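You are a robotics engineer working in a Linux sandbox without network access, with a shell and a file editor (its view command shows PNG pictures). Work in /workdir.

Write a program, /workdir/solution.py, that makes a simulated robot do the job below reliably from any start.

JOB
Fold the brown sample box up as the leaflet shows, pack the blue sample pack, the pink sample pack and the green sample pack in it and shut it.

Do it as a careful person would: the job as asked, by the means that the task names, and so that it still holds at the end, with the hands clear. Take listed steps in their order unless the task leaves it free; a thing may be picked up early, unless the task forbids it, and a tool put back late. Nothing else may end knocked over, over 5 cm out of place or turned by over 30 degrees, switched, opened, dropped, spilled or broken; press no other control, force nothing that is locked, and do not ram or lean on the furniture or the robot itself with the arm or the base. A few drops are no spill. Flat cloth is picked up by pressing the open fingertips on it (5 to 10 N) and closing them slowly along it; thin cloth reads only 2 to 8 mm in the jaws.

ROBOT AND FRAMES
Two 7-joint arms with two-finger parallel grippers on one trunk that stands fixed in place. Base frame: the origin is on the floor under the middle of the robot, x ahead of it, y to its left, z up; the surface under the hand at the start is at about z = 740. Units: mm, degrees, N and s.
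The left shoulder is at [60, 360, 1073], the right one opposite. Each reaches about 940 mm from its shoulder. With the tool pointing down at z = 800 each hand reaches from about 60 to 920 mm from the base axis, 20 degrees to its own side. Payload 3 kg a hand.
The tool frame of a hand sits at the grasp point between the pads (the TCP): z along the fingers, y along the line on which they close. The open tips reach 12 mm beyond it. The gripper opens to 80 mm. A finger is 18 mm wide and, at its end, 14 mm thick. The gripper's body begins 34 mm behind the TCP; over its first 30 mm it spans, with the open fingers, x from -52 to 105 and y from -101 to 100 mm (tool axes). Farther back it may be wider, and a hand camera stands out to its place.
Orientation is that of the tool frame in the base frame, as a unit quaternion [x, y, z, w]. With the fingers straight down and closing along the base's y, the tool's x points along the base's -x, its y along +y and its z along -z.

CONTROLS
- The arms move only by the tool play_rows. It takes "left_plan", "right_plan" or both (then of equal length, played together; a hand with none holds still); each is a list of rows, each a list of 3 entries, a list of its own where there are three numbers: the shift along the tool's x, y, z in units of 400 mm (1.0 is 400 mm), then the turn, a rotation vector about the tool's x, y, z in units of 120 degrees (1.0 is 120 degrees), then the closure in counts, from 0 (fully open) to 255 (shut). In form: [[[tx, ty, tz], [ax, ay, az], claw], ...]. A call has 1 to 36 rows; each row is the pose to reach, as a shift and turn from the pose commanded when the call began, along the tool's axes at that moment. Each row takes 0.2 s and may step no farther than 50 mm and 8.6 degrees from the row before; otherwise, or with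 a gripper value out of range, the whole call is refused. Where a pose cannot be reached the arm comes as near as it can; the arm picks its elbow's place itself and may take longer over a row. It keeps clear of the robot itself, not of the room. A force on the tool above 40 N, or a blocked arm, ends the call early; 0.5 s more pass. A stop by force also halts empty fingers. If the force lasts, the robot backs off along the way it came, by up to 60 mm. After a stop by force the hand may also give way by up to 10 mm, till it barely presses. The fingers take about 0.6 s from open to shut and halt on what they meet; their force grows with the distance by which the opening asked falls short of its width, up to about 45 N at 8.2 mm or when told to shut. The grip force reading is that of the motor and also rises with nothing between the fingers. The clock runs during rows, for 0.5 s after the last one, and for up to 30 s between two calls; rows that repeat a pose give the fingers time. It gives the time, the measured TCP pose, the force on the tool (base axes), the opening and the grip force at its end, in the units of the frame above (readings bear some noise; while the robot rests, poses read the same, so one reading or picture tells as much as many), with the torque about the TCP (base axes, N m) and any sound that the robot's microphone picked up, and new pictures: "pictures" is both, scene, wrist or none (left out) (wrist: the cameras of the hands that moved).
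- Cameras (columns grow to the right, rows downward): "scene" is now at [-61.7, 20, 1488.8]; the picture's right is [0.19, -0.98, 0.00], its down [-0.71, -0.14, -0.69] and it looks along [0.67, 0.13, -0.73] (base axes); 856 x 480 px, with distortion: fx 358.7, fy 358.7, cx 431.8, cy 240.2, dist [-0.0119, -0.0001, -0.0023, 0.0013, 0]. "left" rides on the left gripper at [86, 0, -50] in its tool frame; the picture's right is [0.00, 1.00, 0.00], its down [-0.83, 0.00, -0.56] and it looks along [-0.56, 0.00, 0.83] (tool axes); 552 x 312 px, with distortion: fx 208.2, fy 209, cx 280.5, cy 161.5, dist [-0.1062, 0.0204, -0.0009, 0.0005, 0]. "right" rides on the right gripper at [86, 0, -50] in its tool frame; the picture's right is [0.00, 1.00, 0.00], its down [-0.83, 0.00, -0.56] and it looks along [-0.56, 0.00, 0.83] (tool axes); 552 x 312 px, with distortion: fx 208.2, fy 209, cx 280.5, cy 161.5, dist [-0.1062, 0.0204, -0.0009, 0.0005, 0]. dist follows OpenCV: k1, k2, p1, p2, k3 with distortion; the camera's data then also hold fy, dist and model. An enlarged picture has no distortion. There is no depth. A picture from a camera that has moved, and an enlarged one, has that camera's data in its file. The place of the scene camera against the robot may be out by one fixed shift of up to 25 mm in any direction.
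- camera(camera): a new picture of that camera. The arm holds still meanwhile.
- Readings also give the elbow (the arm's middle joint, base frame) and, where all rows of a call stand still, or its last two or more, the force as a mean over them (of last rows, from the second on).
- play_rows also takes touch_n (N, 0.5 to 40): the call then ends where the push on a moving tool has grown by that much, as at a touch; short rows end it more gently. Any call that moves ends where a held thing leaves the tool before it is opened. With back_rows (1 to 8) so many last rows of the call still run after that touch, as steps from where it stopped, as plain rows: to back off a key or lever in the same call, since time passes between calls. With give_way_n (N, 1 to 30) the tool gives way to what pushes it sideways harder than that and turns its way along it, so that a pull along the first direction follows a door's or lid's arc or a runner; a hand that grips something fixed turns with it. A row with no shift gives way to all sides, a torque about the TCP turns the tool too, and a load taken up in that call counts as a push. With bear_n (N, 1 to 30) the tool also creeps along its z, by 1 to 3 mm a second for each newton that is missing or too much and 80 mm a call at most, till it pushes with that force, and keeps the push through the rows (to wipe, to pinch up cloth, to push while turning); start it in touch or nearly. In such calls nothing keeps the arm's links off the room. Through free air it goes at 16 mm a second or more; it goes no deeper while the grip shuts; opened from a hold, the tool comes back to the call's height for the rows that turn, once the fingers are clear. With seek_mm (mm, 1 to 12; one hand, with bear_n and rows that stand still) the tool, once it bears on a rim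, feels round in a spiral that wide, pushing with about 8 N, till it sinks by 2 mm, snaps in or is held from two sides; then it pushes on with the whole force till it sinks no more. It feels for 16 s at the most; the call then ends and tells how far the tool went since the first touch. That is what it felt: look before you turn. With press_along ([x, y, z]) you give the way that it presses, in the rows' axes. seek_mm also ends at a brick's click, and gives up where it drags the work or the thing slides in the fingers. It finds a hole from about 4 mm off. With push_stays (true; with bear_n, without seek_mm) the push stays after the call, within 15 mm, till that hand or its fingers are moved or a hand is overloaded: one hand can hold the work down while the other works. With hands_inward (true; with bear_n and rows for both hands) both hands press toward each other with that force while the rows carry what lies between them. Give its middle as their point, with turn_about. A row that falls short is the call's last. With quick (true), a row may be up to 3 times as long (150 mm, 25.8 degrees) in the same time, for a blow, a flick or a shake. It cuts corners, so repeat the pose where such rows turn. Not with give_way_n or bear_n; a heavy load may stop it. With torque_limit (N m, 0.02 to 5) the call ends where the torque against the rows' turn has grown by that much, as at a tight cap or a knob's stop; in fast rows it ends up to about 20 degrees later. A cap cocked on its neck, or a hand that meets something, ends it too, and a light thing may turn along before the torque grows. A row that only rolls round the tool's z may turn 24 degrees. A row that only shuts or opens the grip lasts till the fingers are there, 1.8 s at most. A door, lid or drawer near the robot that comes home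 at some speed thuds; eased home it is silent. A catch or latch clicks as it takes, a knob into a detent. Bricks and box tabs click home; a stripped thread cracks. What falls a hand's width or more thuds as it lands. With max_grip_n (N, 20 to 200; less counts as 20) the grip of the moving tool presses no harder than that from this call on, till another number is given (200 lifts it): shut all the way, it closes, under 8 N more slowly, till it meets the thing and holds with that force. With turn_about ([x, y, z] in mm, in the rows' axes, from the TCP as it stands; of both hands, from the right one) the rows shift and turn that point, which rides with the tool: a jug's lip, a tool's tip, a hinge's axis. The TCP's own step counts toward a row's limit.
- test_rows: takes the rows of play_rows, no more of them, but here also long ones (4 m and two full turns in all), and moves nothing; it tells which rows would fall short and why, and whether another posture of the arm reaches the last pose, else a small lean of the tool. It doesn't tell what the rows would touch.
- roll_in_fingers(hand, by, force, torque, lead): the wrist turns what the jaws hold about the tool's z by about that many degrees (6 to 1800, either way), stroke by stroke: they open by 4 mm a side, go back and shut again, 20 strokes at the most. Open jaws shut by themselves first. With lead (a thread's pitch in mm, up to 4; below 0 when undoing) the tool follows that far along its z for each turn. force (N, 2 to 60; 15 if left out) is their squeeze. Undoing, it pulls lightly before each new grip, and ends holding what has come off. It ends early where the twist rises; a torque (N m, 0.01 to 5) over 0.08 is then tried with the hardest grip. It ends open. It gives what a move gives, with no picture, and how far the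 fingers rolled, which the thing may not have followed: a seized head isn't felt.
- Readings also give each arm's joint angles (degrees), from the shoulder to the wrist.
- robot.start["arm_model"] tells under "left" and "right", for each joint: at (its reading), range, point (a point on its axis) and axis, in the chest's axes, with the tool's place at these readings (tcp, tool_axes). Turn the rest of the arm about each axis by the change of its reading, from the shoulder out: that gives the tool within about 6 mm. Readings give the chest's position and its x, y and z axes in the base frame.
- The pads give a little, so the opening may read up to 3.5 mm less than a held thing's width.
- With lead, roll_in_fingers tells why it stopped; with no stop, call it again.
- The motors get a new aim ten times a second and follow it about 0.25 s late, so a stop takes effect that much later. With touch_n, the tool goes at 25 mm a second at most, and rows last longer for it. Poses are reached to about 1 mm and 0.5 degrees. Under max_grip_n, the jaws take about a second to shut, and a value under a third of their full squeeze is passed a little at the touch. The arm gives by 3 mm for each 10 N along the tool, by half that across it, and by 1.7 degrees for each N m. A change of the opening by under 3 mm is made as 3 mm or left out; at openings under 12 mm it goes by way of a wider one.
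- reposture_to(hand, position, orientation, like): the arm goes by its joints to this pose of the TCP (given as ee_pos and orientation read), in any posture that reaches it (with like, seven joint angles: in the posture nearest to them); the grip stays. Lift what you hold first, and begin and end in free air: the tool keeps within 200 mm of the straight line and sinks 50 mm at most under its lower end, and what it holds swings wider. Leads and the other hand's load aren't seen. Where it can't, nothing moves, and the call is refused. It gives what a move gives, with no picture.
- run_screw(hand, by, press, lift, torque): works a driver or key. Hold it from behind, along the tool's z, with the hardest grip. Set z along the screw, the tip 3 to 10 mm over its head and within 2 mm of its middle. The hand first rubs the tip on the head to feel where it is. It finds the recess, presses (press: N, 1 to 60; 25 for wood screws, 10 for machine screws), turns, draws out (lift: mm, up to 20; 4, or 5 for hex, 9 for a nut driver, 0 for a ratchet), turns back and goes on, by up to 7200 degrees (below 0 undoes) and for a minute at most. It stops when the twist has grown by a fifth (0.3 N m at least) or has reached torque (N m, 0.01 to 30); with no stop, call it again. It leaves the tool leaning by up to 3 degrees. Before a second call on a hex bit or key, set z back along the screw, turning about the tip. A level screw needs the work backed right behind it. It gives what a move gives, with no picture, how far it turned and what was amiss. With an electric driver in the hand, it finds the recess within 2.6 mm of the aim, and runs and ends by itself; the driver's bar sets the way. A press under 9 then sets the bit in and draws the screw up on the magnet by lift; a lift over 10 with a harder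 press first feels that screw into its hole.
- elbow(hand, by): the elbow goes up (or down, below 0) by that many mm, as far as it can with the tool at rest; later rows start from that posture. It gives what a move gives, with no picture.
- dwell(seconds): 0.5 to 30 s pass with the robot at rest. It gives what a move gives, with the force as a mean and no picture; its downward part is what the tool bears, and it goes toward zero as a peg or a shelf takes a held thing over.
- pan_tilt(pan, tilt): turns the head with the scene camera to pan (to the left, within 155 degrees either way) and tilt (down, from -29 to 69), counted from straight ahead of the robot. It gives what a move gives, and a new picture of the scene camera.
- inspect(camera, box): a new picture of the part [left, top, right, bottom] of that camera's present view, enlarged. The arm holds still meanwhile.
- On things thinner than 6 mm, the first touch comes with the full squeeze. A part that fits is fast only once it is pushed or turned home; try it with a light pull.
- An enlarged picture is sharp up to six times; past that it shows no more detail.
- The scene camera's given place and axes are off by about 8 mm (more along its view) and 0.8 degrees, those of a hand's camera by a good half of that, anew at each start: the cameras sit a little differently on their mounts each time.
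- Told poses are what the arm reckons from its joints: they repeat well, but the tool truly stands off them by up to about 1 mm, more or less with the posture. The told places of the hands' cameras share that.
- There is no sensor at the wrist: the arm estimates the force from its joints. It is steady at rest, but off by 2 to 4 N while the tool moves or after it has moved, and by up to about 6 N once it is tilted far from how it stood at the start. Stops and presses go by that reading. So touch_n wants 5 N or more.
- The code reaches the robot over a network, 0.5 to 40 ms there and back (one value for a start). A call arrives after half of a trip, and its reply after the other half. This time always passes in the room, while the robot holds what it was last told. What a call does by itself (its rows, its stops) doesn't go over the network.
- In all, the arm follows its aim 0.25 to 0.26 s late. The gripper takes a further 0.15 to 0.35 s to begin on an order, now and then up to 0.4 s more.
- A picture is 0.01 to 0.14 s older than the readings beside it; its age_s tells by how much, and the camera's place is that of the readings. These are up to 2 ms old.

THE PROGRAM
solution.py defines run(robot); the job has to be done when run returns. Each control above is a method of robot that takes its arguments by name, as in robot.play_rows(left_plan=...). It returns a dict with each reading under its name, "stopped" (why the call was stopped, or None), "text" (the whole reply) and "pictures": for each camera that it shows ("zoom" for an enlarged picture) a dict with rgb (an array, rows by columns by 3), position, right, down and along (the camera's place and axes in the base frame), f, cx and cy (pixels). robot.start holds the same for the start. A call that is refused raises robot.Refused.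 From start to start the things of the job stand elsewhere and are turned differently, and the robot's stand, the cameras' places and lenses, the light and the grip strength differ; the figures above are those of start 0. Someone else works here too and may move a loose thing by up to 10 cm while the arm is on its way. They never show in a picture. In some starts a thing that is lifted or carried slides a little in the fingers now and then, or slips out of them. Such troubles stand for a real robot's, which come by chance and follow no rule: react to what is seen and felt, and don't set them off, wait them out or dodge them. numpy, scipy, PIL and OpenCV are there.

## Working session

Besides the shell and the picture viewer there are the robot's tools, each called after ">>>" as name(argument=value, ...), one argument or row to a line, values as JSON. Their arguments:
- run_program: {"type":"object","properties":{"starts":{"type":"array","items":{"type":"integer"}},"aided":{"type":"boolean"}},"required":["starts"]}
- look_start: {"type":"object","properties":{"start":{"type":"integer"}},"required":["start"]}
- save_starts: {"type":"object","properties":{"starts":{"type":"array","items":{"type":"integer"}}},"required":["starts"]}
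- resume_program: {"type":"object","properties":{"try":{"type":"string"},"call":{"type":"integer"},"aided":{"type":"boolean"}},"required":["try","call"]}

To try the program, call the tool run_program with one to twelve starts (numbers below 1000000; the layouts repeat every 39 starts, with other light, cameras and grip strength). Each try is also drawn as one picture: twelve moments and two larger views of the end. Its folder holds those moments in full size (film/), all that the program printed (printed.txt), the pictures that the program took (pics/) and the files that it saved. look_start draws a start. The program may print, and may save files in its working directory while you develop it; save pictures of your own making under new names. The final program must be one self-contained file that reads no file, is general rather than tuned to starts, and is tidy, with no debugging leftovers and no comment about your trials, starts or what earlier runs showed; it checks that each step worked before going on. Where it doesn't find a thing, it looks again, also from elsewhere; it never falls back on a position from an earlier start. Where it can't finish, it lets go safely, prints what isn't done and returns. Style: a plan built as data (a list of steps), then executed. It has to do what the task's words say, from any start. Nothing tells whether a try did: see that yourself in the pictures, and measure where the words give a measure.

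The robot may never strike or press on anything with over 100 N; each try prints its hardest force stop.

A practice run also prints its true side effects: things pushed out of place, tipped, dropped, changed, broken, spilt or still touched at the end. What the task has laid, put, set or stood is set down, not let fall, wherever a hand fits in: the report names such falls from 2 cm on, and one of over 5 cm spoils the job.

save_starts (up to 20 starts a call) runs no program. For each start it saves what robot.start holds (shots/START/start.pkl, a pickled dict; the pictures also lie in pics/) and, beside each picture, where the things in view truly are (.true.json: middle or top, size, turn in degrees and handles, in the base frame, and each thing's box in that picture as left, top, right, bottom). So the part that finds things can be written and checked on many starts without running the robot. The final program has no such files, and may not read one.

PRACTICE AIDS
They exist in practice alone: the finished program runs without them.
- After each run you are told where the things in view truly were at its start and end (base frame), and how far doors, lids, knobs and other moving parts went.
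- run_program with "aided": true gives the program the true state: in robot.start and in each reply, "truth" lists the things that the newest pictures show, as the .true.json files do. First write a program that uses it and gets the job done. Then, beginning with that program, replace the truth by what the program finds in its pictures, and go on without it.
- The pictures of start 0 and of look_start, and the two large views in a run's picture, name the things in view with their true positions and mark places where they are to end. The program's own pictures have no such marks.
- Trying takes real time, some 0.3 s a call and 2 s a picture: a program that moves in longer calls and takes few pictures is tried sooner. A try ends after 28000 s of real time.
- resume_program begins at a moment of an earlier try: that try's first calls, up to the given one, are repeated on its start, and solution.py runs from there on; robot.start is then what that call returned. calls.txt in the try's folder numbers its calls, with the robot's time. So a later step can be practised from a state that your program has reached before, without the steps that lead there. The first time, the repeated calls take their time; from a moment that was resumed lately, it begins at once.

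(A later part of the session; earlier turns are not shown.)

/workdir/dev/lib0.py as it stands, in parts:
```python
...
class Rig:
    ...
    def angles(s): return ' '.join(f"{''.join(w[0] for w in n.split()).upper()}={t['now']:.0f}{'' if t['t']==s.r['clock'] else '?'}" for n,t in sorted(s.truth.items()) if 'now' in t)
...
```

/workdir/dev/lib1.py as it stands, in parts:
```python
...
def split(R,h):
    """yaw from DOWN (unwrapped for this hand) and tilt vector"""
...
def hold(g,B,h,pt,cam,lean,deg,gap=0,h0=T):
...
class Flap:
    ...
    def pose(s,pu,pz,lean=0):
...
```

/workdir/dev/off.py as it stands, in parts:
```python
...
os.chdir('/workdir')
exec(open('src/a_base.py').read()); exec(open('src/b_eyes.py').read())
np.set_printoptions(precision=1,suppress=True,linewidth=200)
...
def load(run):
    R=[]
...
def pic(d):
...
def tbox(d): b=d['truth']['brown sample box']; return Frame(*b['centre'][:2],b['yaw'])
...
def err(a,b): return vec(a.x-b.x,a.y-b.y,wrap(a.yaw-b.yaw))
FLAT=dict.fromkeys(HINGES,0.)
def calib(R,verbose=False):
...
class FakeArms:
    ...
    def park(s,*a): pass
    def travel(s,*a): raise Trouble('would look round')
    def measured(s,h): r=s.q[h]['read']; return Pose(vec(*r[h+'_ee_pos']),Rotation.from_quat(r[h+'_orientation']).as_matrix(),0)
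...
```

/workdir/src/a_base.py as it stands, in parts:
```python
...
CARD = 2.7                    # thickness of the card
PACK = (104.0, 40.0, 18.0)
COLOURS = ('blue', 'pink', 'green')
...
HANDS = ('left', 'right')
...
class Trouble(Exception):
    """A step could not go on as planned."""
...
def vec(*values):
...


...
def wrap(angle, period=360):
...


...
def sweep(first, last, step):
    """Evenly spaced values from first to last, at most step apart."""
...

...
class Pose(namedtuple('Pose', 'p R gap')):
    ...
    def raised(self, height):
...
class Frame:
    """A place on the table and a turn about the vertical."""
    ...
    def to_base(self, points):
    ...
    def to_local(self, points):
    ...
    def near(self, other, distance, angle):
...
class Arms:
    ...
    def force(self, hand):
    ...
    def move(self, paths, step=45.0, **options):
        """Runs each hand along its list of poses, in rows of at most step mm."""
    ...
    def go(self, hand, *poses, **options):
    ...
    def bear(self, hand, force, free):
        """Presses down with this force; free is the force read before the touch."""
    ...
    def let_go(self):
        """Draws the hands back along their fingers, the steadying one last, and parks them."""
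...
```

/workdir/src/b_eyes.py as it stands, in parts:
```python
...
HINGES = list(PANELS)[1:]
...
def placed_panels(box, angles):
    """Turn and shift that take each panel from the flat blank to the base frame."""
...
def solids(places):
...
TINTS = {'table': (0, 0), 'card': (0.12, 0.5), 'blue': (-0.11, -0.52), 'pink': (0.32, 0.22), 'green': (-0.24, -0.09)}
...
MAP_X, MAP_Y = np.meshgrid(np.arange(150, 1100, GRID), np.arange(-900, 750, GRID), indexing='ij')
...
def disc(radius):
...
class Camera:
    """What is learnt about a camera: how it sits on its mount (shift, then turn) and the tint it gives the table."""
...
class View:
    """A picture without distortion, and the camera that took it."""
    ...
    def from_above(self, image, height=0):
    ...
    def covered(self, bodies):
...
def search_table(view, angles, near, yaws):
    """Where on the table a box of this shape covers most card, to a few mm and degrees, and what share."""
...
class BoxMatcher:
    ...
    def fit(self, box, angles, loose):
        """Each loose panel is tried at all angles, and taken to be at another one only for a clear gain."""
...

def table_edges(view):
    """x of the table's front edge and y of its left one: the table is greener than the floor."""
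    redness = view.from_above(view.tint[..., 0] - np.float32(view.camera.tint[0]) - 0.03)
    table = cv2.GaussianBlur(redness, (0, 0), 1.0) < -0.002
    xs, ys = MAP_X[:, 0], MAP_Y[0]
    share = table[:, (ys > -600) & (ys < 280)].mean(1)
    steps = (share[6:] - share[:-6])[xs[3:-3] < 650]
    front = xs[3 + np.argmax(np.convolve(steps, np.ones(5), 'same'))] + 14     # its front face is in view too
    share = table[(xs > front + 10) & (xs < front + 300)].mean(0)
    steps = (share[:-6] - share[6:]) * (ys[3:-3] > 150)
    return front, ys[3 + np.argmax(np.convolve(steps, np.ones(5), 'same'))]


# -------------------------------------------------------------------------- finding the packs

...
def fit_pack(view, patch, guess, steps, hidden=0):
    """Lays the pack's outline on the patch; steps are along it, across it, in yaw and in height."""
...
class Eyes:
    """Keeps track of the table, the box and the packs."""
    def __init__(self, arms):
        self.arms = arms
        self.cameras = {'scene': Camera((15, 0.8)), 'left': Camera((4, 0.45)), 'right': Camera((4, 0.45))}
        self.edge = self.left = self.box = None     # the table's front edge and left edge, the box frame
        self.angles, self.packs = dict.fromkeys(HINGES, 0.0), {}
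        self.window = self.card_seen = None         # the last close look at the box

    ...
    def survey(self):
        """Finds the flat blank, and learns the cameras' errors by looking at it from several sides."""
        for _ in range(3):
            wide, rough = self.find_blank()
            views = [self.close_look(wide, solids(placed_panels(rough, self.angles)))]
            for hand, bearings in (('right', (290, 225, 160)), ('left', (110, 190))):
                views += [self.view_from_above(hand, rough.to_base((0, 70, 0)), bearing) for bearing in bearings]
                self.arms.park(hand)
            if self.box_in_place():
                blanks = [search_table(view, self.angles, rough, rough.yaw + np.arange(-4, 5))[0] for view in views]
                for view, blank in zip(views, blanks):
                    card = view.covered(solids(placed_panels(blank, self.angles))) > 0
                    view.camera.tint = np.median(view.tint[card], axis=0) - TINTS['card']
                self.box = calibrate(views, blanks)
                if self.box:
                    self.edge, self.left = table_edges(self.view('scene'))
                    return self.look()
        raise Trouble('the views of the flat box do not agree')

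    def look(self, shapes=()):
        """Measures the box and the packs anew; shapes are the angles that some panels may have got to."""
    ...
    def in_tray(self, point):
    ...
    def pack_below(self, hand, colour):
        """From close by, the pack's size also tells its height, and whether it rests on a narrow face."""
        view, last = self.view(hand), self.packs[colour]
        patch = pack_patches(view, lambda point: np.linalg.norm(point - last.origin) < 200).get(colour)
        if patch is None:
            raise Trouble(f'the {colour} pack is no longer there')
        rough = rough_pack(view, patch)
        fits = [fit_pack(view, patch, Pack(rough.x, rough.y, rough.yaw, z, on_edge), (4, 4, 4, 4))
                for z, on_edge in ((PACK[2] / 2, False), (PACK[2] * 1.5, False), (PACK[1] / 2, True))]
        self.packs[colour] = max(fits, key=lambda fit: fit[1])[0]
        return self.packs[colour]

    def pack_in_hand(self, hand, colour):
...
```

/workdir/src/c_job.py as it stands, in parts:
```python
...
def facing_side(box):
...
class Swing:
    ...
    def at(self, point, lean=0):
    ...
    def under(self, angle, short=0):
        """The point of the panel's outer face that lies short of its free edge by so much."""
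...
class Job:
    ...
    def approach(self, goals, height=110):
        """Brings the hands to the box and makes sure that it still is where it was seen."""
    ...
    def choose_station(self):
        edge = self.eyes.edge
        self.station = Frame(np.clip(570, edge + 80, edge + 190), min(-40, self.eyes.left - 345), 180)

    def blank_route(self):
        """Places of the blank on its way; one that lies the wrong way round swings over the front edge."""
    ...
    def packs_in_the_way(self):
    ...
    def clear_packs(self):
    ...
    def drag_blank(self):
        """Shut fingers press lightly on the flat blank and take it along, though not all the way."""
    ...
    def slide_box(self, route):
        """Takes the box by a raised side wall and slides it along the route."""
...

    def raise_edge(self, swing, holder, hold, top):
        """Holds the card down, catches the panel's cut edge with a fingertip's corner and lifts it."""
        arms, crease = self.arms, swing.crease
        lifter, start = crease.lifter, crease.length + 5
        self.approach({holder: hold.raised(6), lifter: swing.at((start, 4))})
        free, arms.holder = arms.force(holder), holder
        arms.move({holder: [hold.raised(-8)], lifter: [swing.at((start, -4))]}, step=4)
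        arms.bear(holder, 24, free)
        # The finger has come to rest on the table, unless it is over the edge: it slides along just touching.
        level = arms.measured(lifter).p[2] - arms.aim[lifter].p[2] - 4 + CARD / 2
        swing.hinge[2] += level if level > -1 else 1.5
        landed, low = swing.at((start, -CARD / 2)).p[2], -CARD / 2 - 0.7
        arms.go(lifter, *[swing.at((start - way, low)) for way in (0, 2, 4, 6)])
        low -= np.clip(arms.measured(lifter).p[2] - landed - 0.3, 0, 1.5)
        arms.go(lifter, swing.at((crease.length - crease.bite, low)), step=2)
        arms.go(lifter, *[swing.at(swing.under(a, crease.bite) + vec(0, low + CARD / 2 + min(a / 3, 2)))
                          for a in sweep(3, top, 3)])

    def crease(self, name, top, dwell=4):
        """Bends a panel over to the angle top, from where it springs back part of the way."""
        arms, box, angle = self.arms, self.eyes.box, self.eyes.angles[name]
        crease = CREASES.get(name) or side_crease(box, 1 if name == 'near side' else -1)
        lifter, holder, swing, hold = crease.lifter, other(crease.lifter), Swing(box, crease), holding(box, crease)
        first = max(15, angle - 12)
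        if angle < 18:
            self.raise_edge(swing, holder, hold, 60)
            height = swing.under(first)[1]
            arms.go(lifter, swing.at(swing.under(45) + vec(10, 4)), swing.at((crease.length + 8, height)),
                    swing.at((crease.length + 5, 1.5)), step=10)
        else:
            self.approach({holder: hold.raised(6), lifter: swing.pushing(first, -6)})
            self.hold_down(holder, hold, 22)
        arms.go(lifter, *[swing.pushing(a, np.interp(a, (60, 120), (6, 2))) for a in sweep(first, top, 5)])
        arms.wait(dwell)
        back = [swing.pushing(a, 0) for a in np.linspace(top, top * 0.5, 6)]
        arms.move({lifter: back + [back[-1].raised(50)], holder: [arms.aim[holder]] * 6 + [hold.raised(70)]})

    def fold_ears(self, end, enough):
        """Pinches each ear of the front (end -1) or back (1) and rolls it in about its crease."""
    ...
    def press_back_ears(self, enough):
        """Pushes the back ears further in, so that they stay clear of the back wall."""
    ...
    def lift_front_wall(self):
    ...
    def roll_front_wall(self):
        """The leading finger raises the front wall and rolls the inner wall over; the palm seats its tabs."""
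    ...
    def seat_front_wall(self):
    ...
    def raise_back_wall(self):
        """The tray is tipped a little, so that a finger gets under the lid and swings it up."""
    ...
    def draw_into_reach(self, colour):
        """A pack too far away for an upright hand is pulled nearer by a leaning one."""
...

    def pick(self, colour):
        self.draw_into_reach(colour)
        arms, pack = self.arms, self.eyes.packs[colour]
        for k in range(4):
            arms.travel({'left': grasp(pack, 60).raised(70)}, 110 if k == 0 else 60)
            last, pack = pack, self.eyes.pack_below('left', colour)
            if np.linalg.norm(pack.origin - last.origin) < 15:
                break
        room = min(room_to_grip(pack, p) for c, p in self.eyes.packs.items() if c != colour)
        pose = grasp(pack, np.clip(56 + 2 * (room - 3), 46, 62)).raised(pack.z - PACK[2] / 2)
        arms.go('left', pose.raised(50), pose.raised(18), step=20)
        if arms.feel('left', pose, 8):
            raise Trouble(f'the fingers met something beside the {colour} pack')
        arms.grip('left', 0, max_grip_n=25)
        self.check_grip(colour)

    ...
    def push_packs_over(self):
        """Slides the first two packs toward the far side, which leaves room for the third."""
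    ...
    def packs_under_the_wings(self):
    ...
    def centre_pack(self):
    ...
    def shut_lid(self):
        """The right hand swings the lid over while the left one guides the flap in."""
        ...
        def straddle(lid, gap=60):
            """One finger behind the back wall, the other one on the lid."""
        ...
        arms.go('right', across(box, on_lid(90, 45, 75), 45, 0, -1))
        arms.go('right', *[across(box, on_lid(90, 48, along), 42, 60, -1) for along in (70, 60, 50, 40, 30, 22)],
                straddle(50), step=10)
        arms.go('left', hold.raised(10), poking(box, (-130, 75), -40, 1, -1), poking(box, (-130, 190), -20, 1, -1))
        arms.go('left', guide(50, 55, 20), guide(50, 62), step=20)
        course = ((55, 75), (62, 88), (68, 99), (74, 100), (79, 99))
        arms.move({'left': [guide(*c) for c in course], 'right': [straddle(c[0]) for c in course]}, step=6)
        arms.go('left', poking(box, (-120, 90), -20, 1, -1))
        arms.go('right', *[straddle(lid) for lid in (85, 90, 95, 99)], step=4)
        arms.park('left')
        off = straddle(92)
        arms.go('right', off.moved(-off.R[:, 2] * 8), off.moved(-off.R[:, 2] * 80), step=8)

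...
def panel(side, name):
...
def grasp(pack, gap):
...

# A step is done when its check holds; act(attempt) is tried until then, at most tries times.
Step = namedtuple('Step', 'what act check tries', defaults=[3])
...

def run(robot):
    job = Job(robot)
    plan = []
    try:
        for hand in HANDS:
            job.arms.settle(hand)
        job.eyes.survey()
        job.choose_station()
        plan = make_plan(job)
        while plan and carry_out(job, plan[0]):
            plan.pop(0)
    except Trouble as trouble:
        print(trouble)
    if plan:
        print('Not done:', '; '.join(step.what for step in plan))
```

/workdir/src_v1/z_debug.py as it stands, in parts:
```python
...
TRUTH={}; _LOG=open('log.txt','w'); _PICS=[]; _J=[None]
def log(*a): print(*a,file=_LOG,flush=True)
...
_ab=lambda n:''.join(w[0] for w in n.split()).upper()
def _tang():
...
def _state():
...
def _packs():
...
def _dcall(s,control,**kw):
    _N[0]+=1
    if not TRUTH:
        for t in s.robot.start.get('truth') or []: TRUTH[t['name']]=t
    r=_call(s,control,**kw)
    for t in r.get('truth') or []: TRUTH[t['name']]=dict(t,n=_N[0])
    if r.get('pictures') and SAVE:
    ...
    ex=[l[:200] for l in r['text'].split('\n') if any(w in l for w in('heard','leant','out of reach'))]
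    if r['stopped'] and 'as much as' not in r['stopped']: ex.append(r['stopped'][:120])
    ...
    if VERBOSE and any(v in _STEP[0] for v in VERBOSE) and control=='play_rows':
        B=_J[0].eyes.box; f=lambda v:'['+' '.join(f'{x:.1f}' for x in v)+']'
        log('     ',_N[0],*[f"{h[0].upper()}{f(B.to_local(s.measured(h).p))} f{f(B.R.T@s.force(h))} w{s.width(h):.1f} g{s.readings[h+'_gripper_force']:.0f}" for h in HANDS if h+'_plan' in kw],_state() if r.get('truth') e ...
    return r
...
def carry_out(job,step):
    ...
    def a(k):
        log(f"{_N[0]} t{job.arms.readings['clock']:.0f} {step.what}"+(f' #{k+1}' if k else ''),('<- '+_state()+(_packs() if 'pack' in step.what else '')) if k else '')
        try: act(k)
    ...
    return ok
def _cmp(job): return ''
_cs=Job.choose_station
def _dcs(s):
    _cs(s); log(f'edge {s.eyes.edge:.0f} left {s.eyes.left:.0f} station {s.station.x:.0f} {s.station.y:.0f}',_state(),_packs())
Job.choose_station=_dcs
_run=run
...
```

View /workdir/m.png

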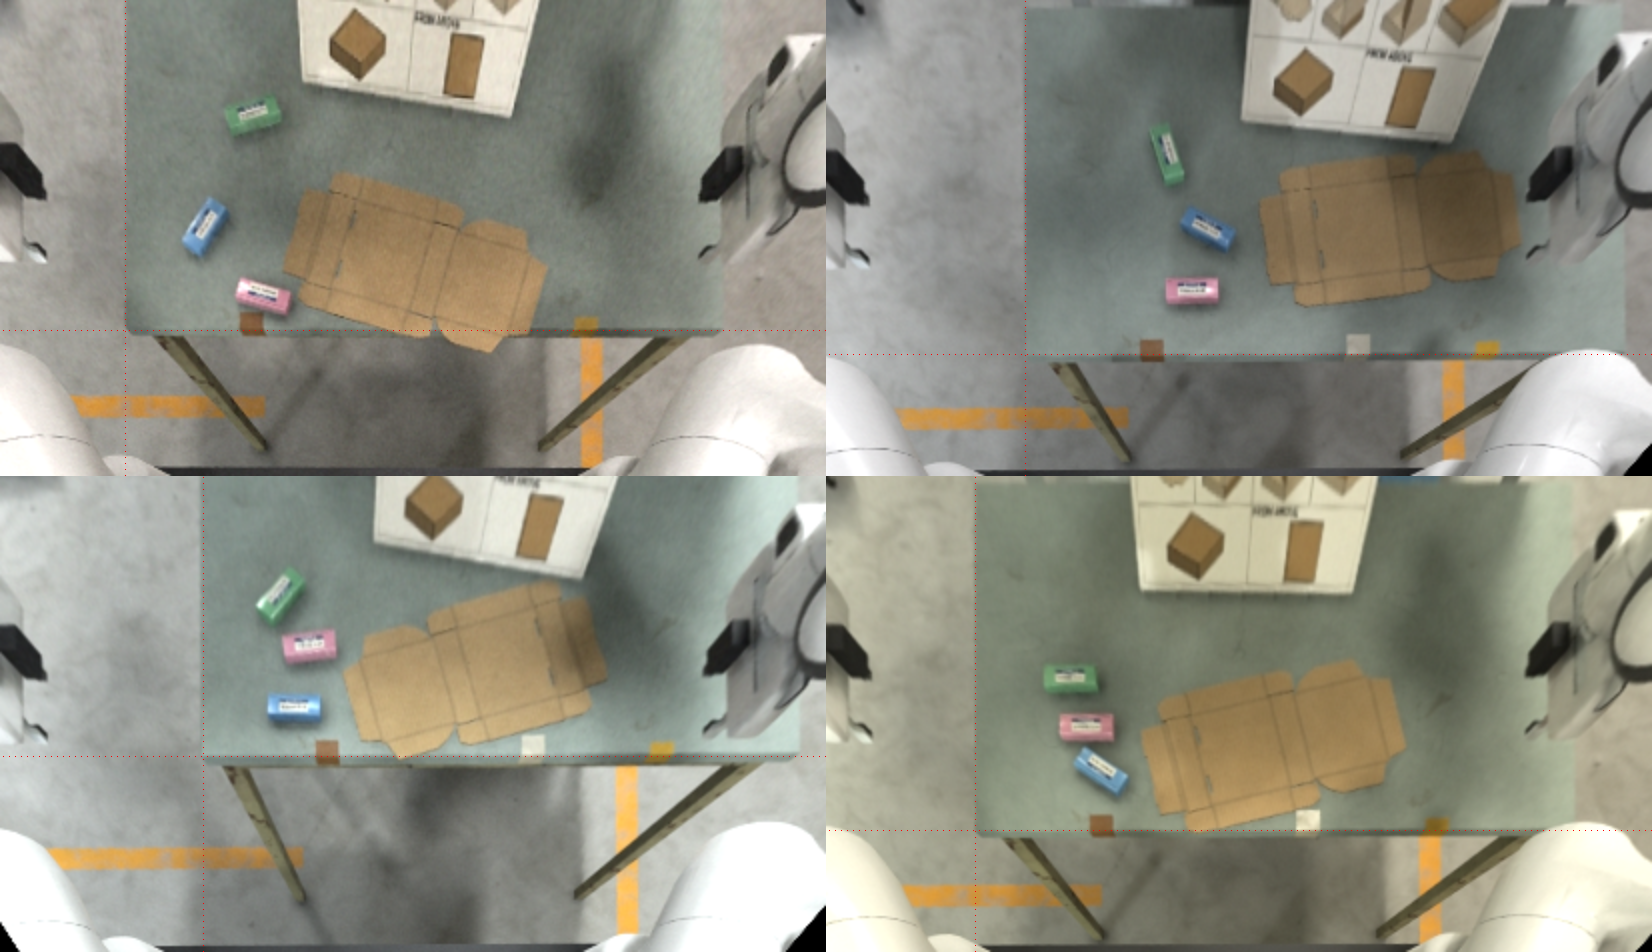

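```bash
cd /workdir; cat > dev/lay.py <<'E'
exec(open('/workdir/dev/off.py').read())
import json
LAY={}
for s in range(39):
    c=pickle.load(open(f'shots/{s}/start.pkl','rb'))['pictures']['scene']; th={}
    for f in glob.glob(f'shots/{s}/pics/*.true.json'):
        for t in json.load(open(f))['things']: th[t['name']]=t
    cam=Camera((15,.8)); v=View(c,cam); b,sh=search_table(v,FLAT,Frame(600,-100,180),range(0,360,3))
    cam.tint=np.median(v.tint[v.covered(solids(placed_panels(b,FLAT)))>0],0)-TINTS['card']
    t=th['brown sample box']; tb=Frame(*t['centre'][:2],t['yaw']); d=err(b,tb); e,l=table_edges(v); e-=d[0]; l-=d[1]
    lf=[t for n,t in th.items() if 'leaflet' in n or 'instr' in n]
    LAY[s]=dict(edge=e,left=l,box=(tb.x,tb.y,tb.yaw),packs={c:(*th[c+' sample pack']['centre'][:2],th[c+' sample pack']['yaw']) for c in COLOURS if c+' sample pack' in th},leaf=lf and lf[0])
    o=''
    if lf:
        L=Frame(*lf[0]['centre'][:2],lf[0]['yaw']); sz=lf[0]['size']; P=L.to_base([(a*sz[0]/2,b*sz[1]/2,0) for a in(-1,1) for b in(-1,1)])[:,:2]; P=P[np.argsort(P[:,0])[:2]]; o=P[np.argsort(P[:,1])].round().tolist()
    print(s,f"sh{sh:.2f}",d.round(),f"e{e:.0f} l{l:.0f} box({tb.x:.0f},{tb.y:.0f},{tb.yaw%360:.0f}) st{np.clip(570,e+80,e+190):.0f}",o)
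pickle.dump(LAY,open('dev/lay.pkl','wb'))
E
python3 dev/lay.py; cat feas.py | head -70
```

```text
0 sh0.92 [30. 22.  1.] e434 l510 box(584,-14,164) st570 
1 sh0.93 [ 23. -25.   0.] e537 l409 box(727,-223,174) st617 
2 sh0.97 [24. 14.  1.] e436 l510 box(622,-62,176) st570 [[768.0, -341.0], [834.0, 74.0]]
3 sh0.98 [26. -9.  0.] e382 l369 box(628,-247,162) st570 
4 sh0.98 [ 8. 25.  1.] e436 l511 box(626,-77,152) st570 
5 sh0.30 [16.  4.  1.] e440 l496 box(666,-48,197) st570 
6 sh0.91 [18. -9.  0.] e386 l301 box(572,-347,216) st570 [[790.0, -432.0], [790.0, -12.0]]
7 sh0.98 [-2. -9. -1.] e438 l365 box(592,-219,187) st570 
8 sh0.74 [ -2. -17.  -1.] e390 l365 box(636,-311,187) st570 
9 sh0.95 [ 22. -22.  -1.] e386 l522 box(560,-22,169) st570 [[866.0, -291.0], [837.0, 128.0]]
10 sh0.68 [29.  8. -1.] e431 l508 box(577,4,181) st570 
11 sh0.98 [ 32. -12.  -1.] e380 l460 box(646,-124,187) st570 
12 sh0.98 [32. 12.  1.] e484 l360 box(650,-188,200) st570 
13 sh0.94 [ 8. -8. -2.] e332 l524 box(578,-84,203) st522 
14 sh0.76 [39. -7.  0.] e429 l383 box(647,-249,210) st570 
15 sh0.98 [18. -7.  0.] e242 l415 box(516,-193,171) st432 
16 sh0.80 [ 6. 12.  0.] e390 l508 box(552,-36,195) st570 
17 sh0.95 [7. 0. 0.] e441 l448 box(671,-124,168) st570 
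18 sh0.95 [ 3. -6. -1.] e433 l458 box(587,-94,199) st570 
19 sh0.69 [ 23. -15.   0.] e429 l523 box(643,-33,156) st570 [[897.0, -345.0], [846.0, 72.0]]
20 sh0.36 [-12. 133. 177.] e568 l227 box(722,-265,15) st648 
21 sh0.99 [ 33. -32.   1.] e479 l316 box(701,-260,191) st570 
22 sh0.93 [ 40. -29.  -1.] e380 l369 box(670,-311,187) st570 
23 sh0.94 [ 40. -10.  -1.] e424 l394 box(606,-230,148) st570 
24 sh0.97 [  9. -16.   2.] e391 l452 box(545,-80,193) st570 
25 sh0.83 [26. -7.  1.] e442 l363 box(572,-233,179) st570 
26 sh0.88 [14. -7.  0.] e338 l415 box(556,-213,153) st528 
27 sh0.45 [12. -8.  1.] e384 l316 box(638,-328,161) st570 
28 sh0.75 [ 8. -6.  1.] e388 l358 box(566,-166,194) st570 [[714.0, -501.0], [851.0, -104.0]]
29 sh0.78 [22. 12. -1.] e386 l464 box(576,-104,151) st570 [[877.0, -322.0], [804.0, 92.0]]
30 sh0.92 [2. 8. 1.] e346 l440 box(572,-144,167) st536 
31 sh0.77 [ 5. -8. -1.] e487 l408 box(641,-136,211) st570 
32 sh0.56 [ -1. -12.  -1.] e437 l360 box(687,-308,190) st570 
33 sh0.96 [13.  1. -1.] e343 l451 box(549,-33,145) st533 
34 sh0.93 [27.  4.  1.] e437 l460 box(687,-128,188) st570 
35 sh0.69 [28. -4.  0.] e480 l464 box(658,-112,180) st570 
36 sh0.70 [ 4. -8.  0.] e436 l408 box(698,-204,147) st570 
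37 sh0.80 [ 21. -17.   0.] e387 l409 box(585,-271,186) st570 
38 sh0.45 [25. 15. -1.] e483 l421 box(649,-147,142) st570 
exec(open('src/a_base.py').read()); exec(open('src/c_job.py').read())
import json,glob
for s in range(39):
    th={}
    for f in glob.glob(f'shots/{s}/pics/*.true.json'):
        for t in json.load(open(f))['things']: th[t['name']]=t
    b=th['brown sample box']; box=Frame(*b['centre'][:2],b['yaw']); c=side_crease(box,facing_side(box))
    w=lambda h,p:reach(h,p.p-p.R[:,2]*205)
    r=[w(other(c.lifter),holding(box,c)),w(c.lifter,Swing(box,c).at((48,0))),w(c.lifter,Swing(box,c).pushing(142,2))]
    P=[Frame(*th[k+' sample pack']['centre'][:2],th[k+' sample pack']['yaw']) for k in COLOURS]
    print(s,c.lifter[0],round(c.slant),np.round(r).astype(int),'FAR' if max(r)>770 else '',round(min(room_to_grip(a,b) for a in P for b in P if a is not b)),end=' | ' if s%3<2 else '\n')
```

```bash
cd /workdir; sed -n 306,322p runs/069_start8/calls.txt | cut -c1-100 | tr '\n' ';'; cat > dev/v8.py <<'E'
exec(open('/workdir/dev/off.py').read())
R=load('069_start8'); ims=[]
for d in R:
    if d['n'] in (96,310,323,115) :
        B=tbox(d); ims.append(cv2.convertScaleAbs(pic(d)['rgb'][...,::-1],alpha=1.4))
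        for h in HANDS: print(d['n'],h,B.to_local(d['aim'][h][0]),B.to_local(d['read'][h+'_ee_pos']),d['read'][h+'_wrist_force'],d['read'][h+'_joint angles'],d['read'][h+'_grip_width'])
cv2.imwrite('m.png',np.vstack([np.hstack(ims[:2]),np.hstack(ims[2:])]))
E
python3 dev/v8.py
```

```text
306 550.2 s camera;307 550.2 s inspect;308 555.3 s play_rows;309 555.3 s camera;310 555.4 s inspect;311 556.7 s play_rows;312 558.2 s play_rows;313 559.7 s play_rows;314 561.0 s play_rows;315 566.5 s play_rows;316 568.8 s play_rows;317 569.6 s reposture_to;318 570.3 s reposture_to;319 570.3 s camera;320 570.4 s inspect;321 576.1 s play_rows;322 576.1 s camera;96 left [-35.  -47.5  25.3] [-34.8 -47.4  26.1] [-1.1, -1.3, 0.5] [6.4, 87.7, 62.1, 61.6, -61.7, 42.8, -116.1] 0.0
96 right [156.9 -22.5  19.7] [157.4 -22.   19.2] [0.5, 0.9, -0.2] [-45.3, 37.7, 46.0, 143.8, -48.3, 21.5, 15.5] 0.0
115 left [-35.  -47.4  25.3] [-34.4 -47.   25.2] [-1.2, -1.1, -0.1] [6.2, 87.4, 61.5, 61.9, -61.6, 42.4, -114.9] 0.0
115 right [156.9 -22.5  19.7] [156.8 -21.8  19.6] [-0.2, 0.0, -0.4] [-45.3, 38.0, 46.3, 143.1, -47.5, 22.4, 14.1] 0.0
310 left [ -0.  176.4  22. ] [  0.3 176.1  21.4] [-0.9, -0.8, -0.6] [15.0, 76.2, 50.9, 68.9, -53.7, 50.1, -25.5] 0.0
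310 right [-10.1 340.3  17. ] [-10.3 340.   17.1] [0.0, 0.4, -1.2] [-63.9, 53.2, 55.4, 126.7, -72.4, 43.8, -23.6] 0.0
323 left [  0.  176.4  22. ] [  0.4 177.1  22.6] [-0.8, -0.6, -0.2] [14.1, 76.8, 52.4, 69.3, -55.4, 50.7, -25.6] 0.0
323 right [-10.1 340.3  17. ] [-10.3 341.   17. ] [0.9, -0.9, 0.1] [-64.2, 53.0, 55.4, 127.3, -72.8, 43.6, -22.0] 0.0
```

View /workdir/m.png

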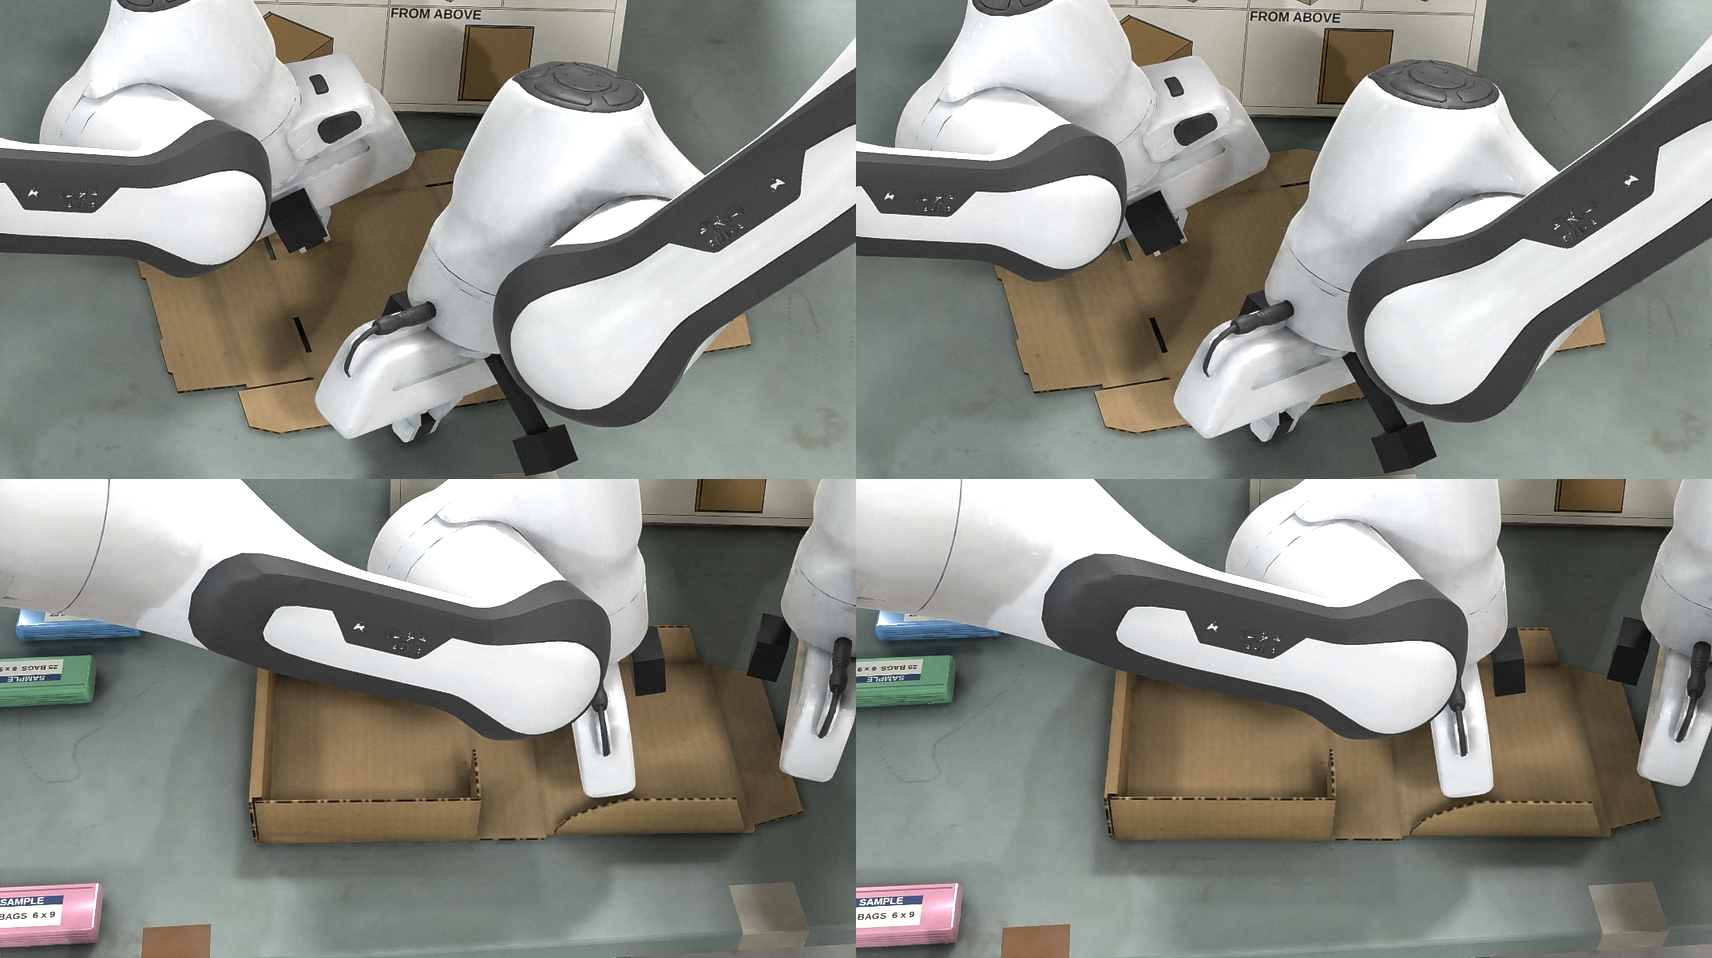

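```bash
cd /workdir; python3 - <<'E'
p='src/b_eyes.py'; s=open(p).read()
a=s.index("def table_edges("); b=s.index("# -------------------------------------------------------------------------- finding the packs")
s=s[:a]+'''def bare_table(view):
    """The cells of the map that show the table, which is greener than what is round it."""
    redness = view.from_above(view.tint[..., 0] - np.float32(view.camera.tint[0]) - 0.03)
    return cv2.GaussianBlur(redness, (0, 0), 1.0) < -0.002


def table_edges(table):
    """x of the table's front edge and y of its left one."""
    xs, ys = MAP_X[:, 0], MAP_Y[0]
    share = table[:, (ys > -600) & (ys < 280)].mean(1)
    steps = (share[6:] - share[:-6])[xs[3:-3] < 650]
    front = xs[3 + np.argmax(np.convolve(steps, np.ones(5), 'same'))] + 12     # its front face is in view too
    share = table[(xs > front + 10) & (xs < front + 300)].mean(0)
    steps = (share[:-6] - share[6:]) * (ys[3:-3] > 150)
    return front, ys[3 + np.argmax(np.convolve(steps, np.ones(5), 'same'))]


'''+s[b:]
s=s.replace('''                    self.edge, self.left = table_edges(self.view('scene'))
                    return self.look()
        raise Trouble('the views of the flat box do not agree')
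''','''                    self.map_table()
                    return self.look()
        raise Trouble('the views of the flat box do not agree')

    def map_table(self):
        view = self.view('scene')
        table = bare_table(view)
        self.edge, self.left = table_edges(table)
        blank = cv2.dilate(view.covered(solids(placed_panels(self.box, self.angles))), disc(2))
        unknown = (~table & (view.from_above(blank) == 0) & (MAP_X > self.edge + 100)).astype(np.uint8)
        large = cv2.morphologyEx(unknown, cv2.MORPH_OPEN, disc(10)) > 0
        self.obstacles = np.column_stack([MAP_X[large], MAP_Y[large]])
''')
s=s.replace('''        self.angles, self.packs = dict.fromkeys(HINGES, 0.0), {}
''','''        self.obstacles = None                       # points taken up by the leaflet, or beyond the table
        self.angles, self.packs = dict.fromkeys(HINGES, 0.0), {}
''')
s=s.replace('''        self.packs[colour] = max(fits, key=lambda fit: fit[1])[0]
        return self.packs[colour]
''','''        pack = max(fits, key=lambda fit: fit[1])[0]
        resting = pack.height / 2 + CARD * self.in_tray(pack.origin)
        if pack.z < resting + 12:
            pack.z = resting
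            pack = fit_pack(view, patch, pack, (2, 2, 2, 0))[0]
        self.packs[colour] = pack
        return pack
''')
open(p,'w').write(s)

p='src/c_job.py'; s=open(p).read()
s=s.replace('''        edge = self.eyes.edge
        self.station = Frame(np.clip(570, edge + 80, edge + 190), min(-40, self.eyes.left - 345), 180)
''','''        """Within easy reach, with room for the hands behind the box and for the packs to its left."""
        edge, y, (xs, ys) = self.eyes.edge, min(-40, self.eyes.left - 345), self.eyes.obstacles.T
        behind = xs[(ys > y - 330) & (ys < y + 80)].min(initial=MAP_X.max())
        self.station = Frame(np.clip(min(570, behind - 255), edge + 80, edge + 190), y, 180)
''')
a=s.index("    def raise_edge("); b=s.index("    def crease(self")
s=s[:a]+'''    def raise_edge(self, swing, holder, hold, top):
        """Holds the card down, catches the panel's cut edge with a fingertip's corner and lifts it."""
        def felt_level(point, height):
            """How much higher than thought a surface lies that the fingertip has come to rest on."""
            return arms.measured(lifter).p[2] - swing.at((point, height - CARD / 2)).p[2]

        arms, crease = self.arms, swing.crease
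        lifter, start = crease.lifter, crease.length + 5
        overhang = self.eyes.edge - swing.box.to_base(swing.hinge + swing.out * crease.length)[0]
        self.approach({holder: hold.raised(6), lifter: swing.at((start, 4))})
        free, arms.holder = arms.force(holder), holder
        if abs(overhang) < 18:
            # By the table's edge the fingertip has to pass just over the table: it feels the card's height.
            spot = crease.length - 34
            arms.go(lifter, swing.at((spot, 5)), swing.at((spot, -0.5)), step=4)
            swing.hinge[2] += felt_level(spot, CARD)
            arms.go(lifter, swing.at((spot, 5)), swing.at((start, 5)), step=10)
        low = -CARD / 2 + (-1.5 if overhang >= 18 else 0.5 if overhang > -18 else -2)
        arms.move({holder: [hold.raised(-7)], lifter: [swing.at((start, low))]}, step=3)
        arms.bear(holder, 23, free)
        if overhang <= -18:
            # On the table it slides along just touching.
            swing.hinge[2] += felt_level(start, 0)
            arms.go(lifter, *[swing.at((start - way, -CARD / 2 - 0.7)) for way in (0, 2, 4, 6)])
            low = -CARD / 2 - 0.7 - np.clip(felt_level(start, 0) - 0.3, 0, 1.5)
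        arms.go(lifter, swing.at((crease.length - crease.bite, low)), step=2)
        arms.go(lifter, *[swing.at(swing.under(a, crease.bite) + vec(0, low + CARD / 2 + min(a / 3, 2)))
                          for a in sweep(3, top, 3)])

'''+s[b:]
a=s.index("    def pick(self, colour):"); b=s.index("        room = min(room_to_grip")
s=s[:a]+'''    def hover_over(self, colour):
        """Comes down over the pack, and follows it if it is moved meanwhile."""
        pack, height = self.eyes.packs[colour], 70
        for _ in range(6):
            self.arms.travel({'left': grasp(pack, 60).raised(height + pack.z - PACK[2] / 2)}, 0)
            last, pack = pack, self.eyes.pack_below('left', colour)
            steady = np.linalg.norm(pack.origin - last.origin) < (15 if height == 70 else 5)
            if steady and height < 70:
                return pack
            height = 45 if steady else 70
        raise Trouble(f'the {colour} pack does not keep still')

    def pick(self, colour):
        self.draw_into_reach(colour)
        arms, pack = self.arms, self.hover_over(colour)
'''+s[b:]
s=s.replace("arms.go('left', pose.raised(50), pose.raised(18), step=20)","arms.go('left', pose.raised(45), pose.raised(18), step=20)")
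a=s.index("# A step is done when its check holds")
s=s[:a]+'''# A step is done when its check holds; act(attempt) is tried until then, at most tries times.  Its
# shapes are angles at which it may leave panels; those that all of them name are measured after it.
Step = namedtuple('Step', 'what act check shapes tries', defaults=[(), 4])

LATCHED = {'front wall': 90, 'wall top': 87, 'inner wall': 93, 'near side': 89, 'far side': 89,
           'near front ear': 90, 'far front ear': 90}
CURLED = {'front wall': 51, 'wall top': 42, 'inner wall': 63}
SHUT = {'back wall': 88, 'lid': 92, 'flap': 87}


def make_plan(job):
    eyes = job.eyes

    def fold(what, act, names, usual, least):
        return Step(what, act, partial(job.folded, least, *names), [dict.fromkeys(names, usual)])

    def crease(name, top, usual, least, dwell=4):
        def act(attempt):
            job.crease(name, min(top + 6 * attempt * (eyes.angles[name] > 40), 172), dwell)
        return fold(f'fold the {name} up', act, [name], usual, least)._replace(tries=6)

    def pack(colour, x):
        return Step(f'pack the {colour} pack', lambda k: job.pack(colour, x), partial(job.in_box, colour), tries=6)

    def safe_place():
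        return Frame(max(job.station.x, eyes.edge + 115), job.station.y, 180)

    front_ears, back_ears = ([panel(side, f'{end} ear') for side in (1, -1)] for end in ('front', 'back'))
    return [
        Step('clear the packs off the work place', lambda k: job.clear_packs(), lambda: not job.packs_in_the_way(), tries=6),
        Step('bring the blank within reach', lambda k: job.drag_blank(), job.first_side_in_reach, tries=6),
        crease(panel(facing_side(eyes.box), 'side'), 142, 78, 70),
        Step('lay the blank square', lambda k: job.slide_box(job.blank_route()), lambda: eyes.box.near(job.station, 10, 2.5)),
        crease(panel(-facing_side(eyes.box), 'side'), 142, 78, 70),
        fold('fold the front ears in', lambda k: job.fold_ears(-1, 68), front_ears, 80, 68),
        fold('fold the back ears in', lambda k: job.fold_ears(1, 60), back_ears, 80, 60),
        fold('lift the front wall', lambda k: job.lift_front_wall(), ['front wall'], 21, 14),
        Step('roll the inner wall over', lambda k: job.roll_front_wall(), partial(job.folded, 80, 'front wall'), [LATCHED, CURLED]),
        Step('click the tabs in', lambda k: job.seat_front_wall(), lambda: job.arms.clicks >= 2, tries=2),
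        fold('press the back ears in', lambda k: job.press_back_ears(85), back_ears, 88, 85),
        crease('near wing', 160, 88, 83),
        crease('far wing', 156, 88, 83),
        crease('flap', 102, 54, 45, 0.5),
        Step('set the tray well on the table', lambda k: job.slide_box([safe_place()]), lambda: eyes.box.near(safe_place(), 15, 4)),
        fold('raise the back wall', lambda k: job.raise_back_wall(), ['back wall'], 38, 25),
        pack('blue', -36),
        pack('pink', 26),
        Step('make room for the green pack', lambda k: job.push_packs_over(),
             lambda: eyes.box.to_local(eyes.packs['pink'].origin)[0] < -14),
        pack('green', 42),
        Step('leave room for the wings', lambda k: job.centre_pack(), lambda: not job.packs_under_the_wings()),
        Step('shut the lid', lambda k: job.shut_lid(), lambda: eyes.angles['back wall'] + eyes.angles['lid'] > 175, [SHUT], 3),
    ]


def carry_out(job, step):
    for attempt in range(step.tries):
        if step.check():
            return True
        try:
            step.act(attempt)
            job.arms.park()
        except Trouble as trouble:
            print(f'{step.what}: {trouble}')
            job.arms.let_go()
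        job.eyes.look(step.shapes)
    return step.check()


'''+s[s.index("def run(robot):"):]
s=s.replace("[straddle(lid) for lid in (85, 90, 95, 99)]","[straddle(lid) for lid in (85, 90, 93, 96)]")
open(p,'w').write(s)

p='src/z_debug.py'; s=open(p).read()
s=s.replace("def _cmp(job): return ''\n",'''def _cmp(job):
    E=job.eyes; b=TRUTH.get('brown sample box'); T=_tang()
    if not b: return f"seen({E.box.x:.0f},{E.box.y:.0f},{E.box.yaw%360:.0f}) "+' '.join(f"{_ab(n)}{E.angles[n]:.0f}" for n in _ORD if E.angles[n]>2)+''.join(f" {c[0]}({E.box.to_local(p.origin)[0]:.0f},{E.box.to_local(p.origin)[1]:.0f},{wrap(p.yaw-E.box.yaw,180):.0f})" for c,p in E.packs.items() if any(w in _STEP[0] for w in('pack','room')))
    return f"err({E.box.x-b['centre'][0]:.1f},{E.box.y-b['centre'][1]:.1f},{wrap(E.box.yaw-b['yaw']):.1f}) "+' '.join(f"{_ab(n)}{E.angles[n]-T.get(n,0):+.0f}" for n in _ORD if abs(E.angles[n]-T.get(n,0))>4 and n not in('wall top','inner wall'))
''')
s=s.replace("('<- '+_state()+","('<- '+_state()+' '+_cmp(job)+")
s=s.replace("        B=_J[0].eyes.box;","        B=_J[0].eyes.box if _J[0] else Frame(0,0,0);")
s=s.replace("_state(),_packs())\nJob.choose","_state(),_packs(),_cmp(s))\nJob.choose")
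open(p,'w').write(s)
E
cat > S <<'E'
#!/usr/bin/env python3
# brief summary of runs: ./S 070
import sys,glob,re
for d in sorted(glob.glob(f'/workdir/runs/{sys.argv[1]}*')):
    L=[l.rstrip() for l in open(d+'/log.txt') if not l.startswith('      ')]
    print('==',d.split('/')[-1],L[0][:150] if L else '')
    step=''
    for i,l in enumerate(L[1:]):
        if re.match(r'\d+ t\d+',l):
            step=l
            if '#' in l: print('  ',re.sub(r' (NS|FS|NFE|FFE)(89|90)','',l)[:190])
        elif 'TROUBLE' in l: print('  ',step[:45],l.strip()[:110])
        elif 'FAILED' in l or 'Error' in l: print('  ',step[:45],l.strip()[:190])
    ok=[l for l in L if l.startswith('    ok')]
    print('   last:',step[:40],re.sub(r' (NS|FS|NFE|FFE|NBE|FBE)(88|89|90)','',ok[-1])[6:200] if ok else '',L[-1][:100] if L else '')
E
chmod +x S; cat > dev/v9.py <<'E'
exec(open('/workdir/dev/off.py').read())
for run in ('069_start0','069_start8','069_start20','069_start24'):
    R=load(run); cams,b,views=calib(R); A=FakeArms(); E=Eyes(A); E.cameras=cams; E.box=b; A.q['scene']=R[1]; E.map_table()
    xs,ys=E.obstacles.T; print(E.edge,E.left,[xs[abs(ys-y)<20].min(initial=2000) for y in range(-500,300,50)])
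E
python3 dev/v9.py | sed 's/np.float64//g'; ./mk b_eyes "VERBOSE=('',)"
```

```text
438.0 500.0 [(2000.0), (2000.0), (2000.0), (2000.0), (898.0), (870.0), (874.0), (878.0), (890.0), (902.0), (906.0), (914.0), (926.0), (938.0), (2000.0), (2000.0)]
390.0 352.0 [(818.0), (814.0), (818.0), (822.0), (830.0), (834.0), (838.0), (842.0), (854.0), (2000.0), (2000.0), (2000.0), (2000.0), (2000.0), (2000.0), (2000.0)]
538.0 344.0 [(1078.0), (926.0), (894.0), (898.0), (902.0), (914.0), (922.0), (930.0), (938.0), (946.0), (962.0), (750.0), (718.0), (714.0), (734.0), (2000.0)]
390.0 452.0 [(2000.0), (2000.0), (2000.0), (982.0), (866.0), (862.0), (862.0), (862.0), (862.0), (866.0), (866.0), (866.0), (870.0), (958.0), (2000.0), (2000.0)]
```

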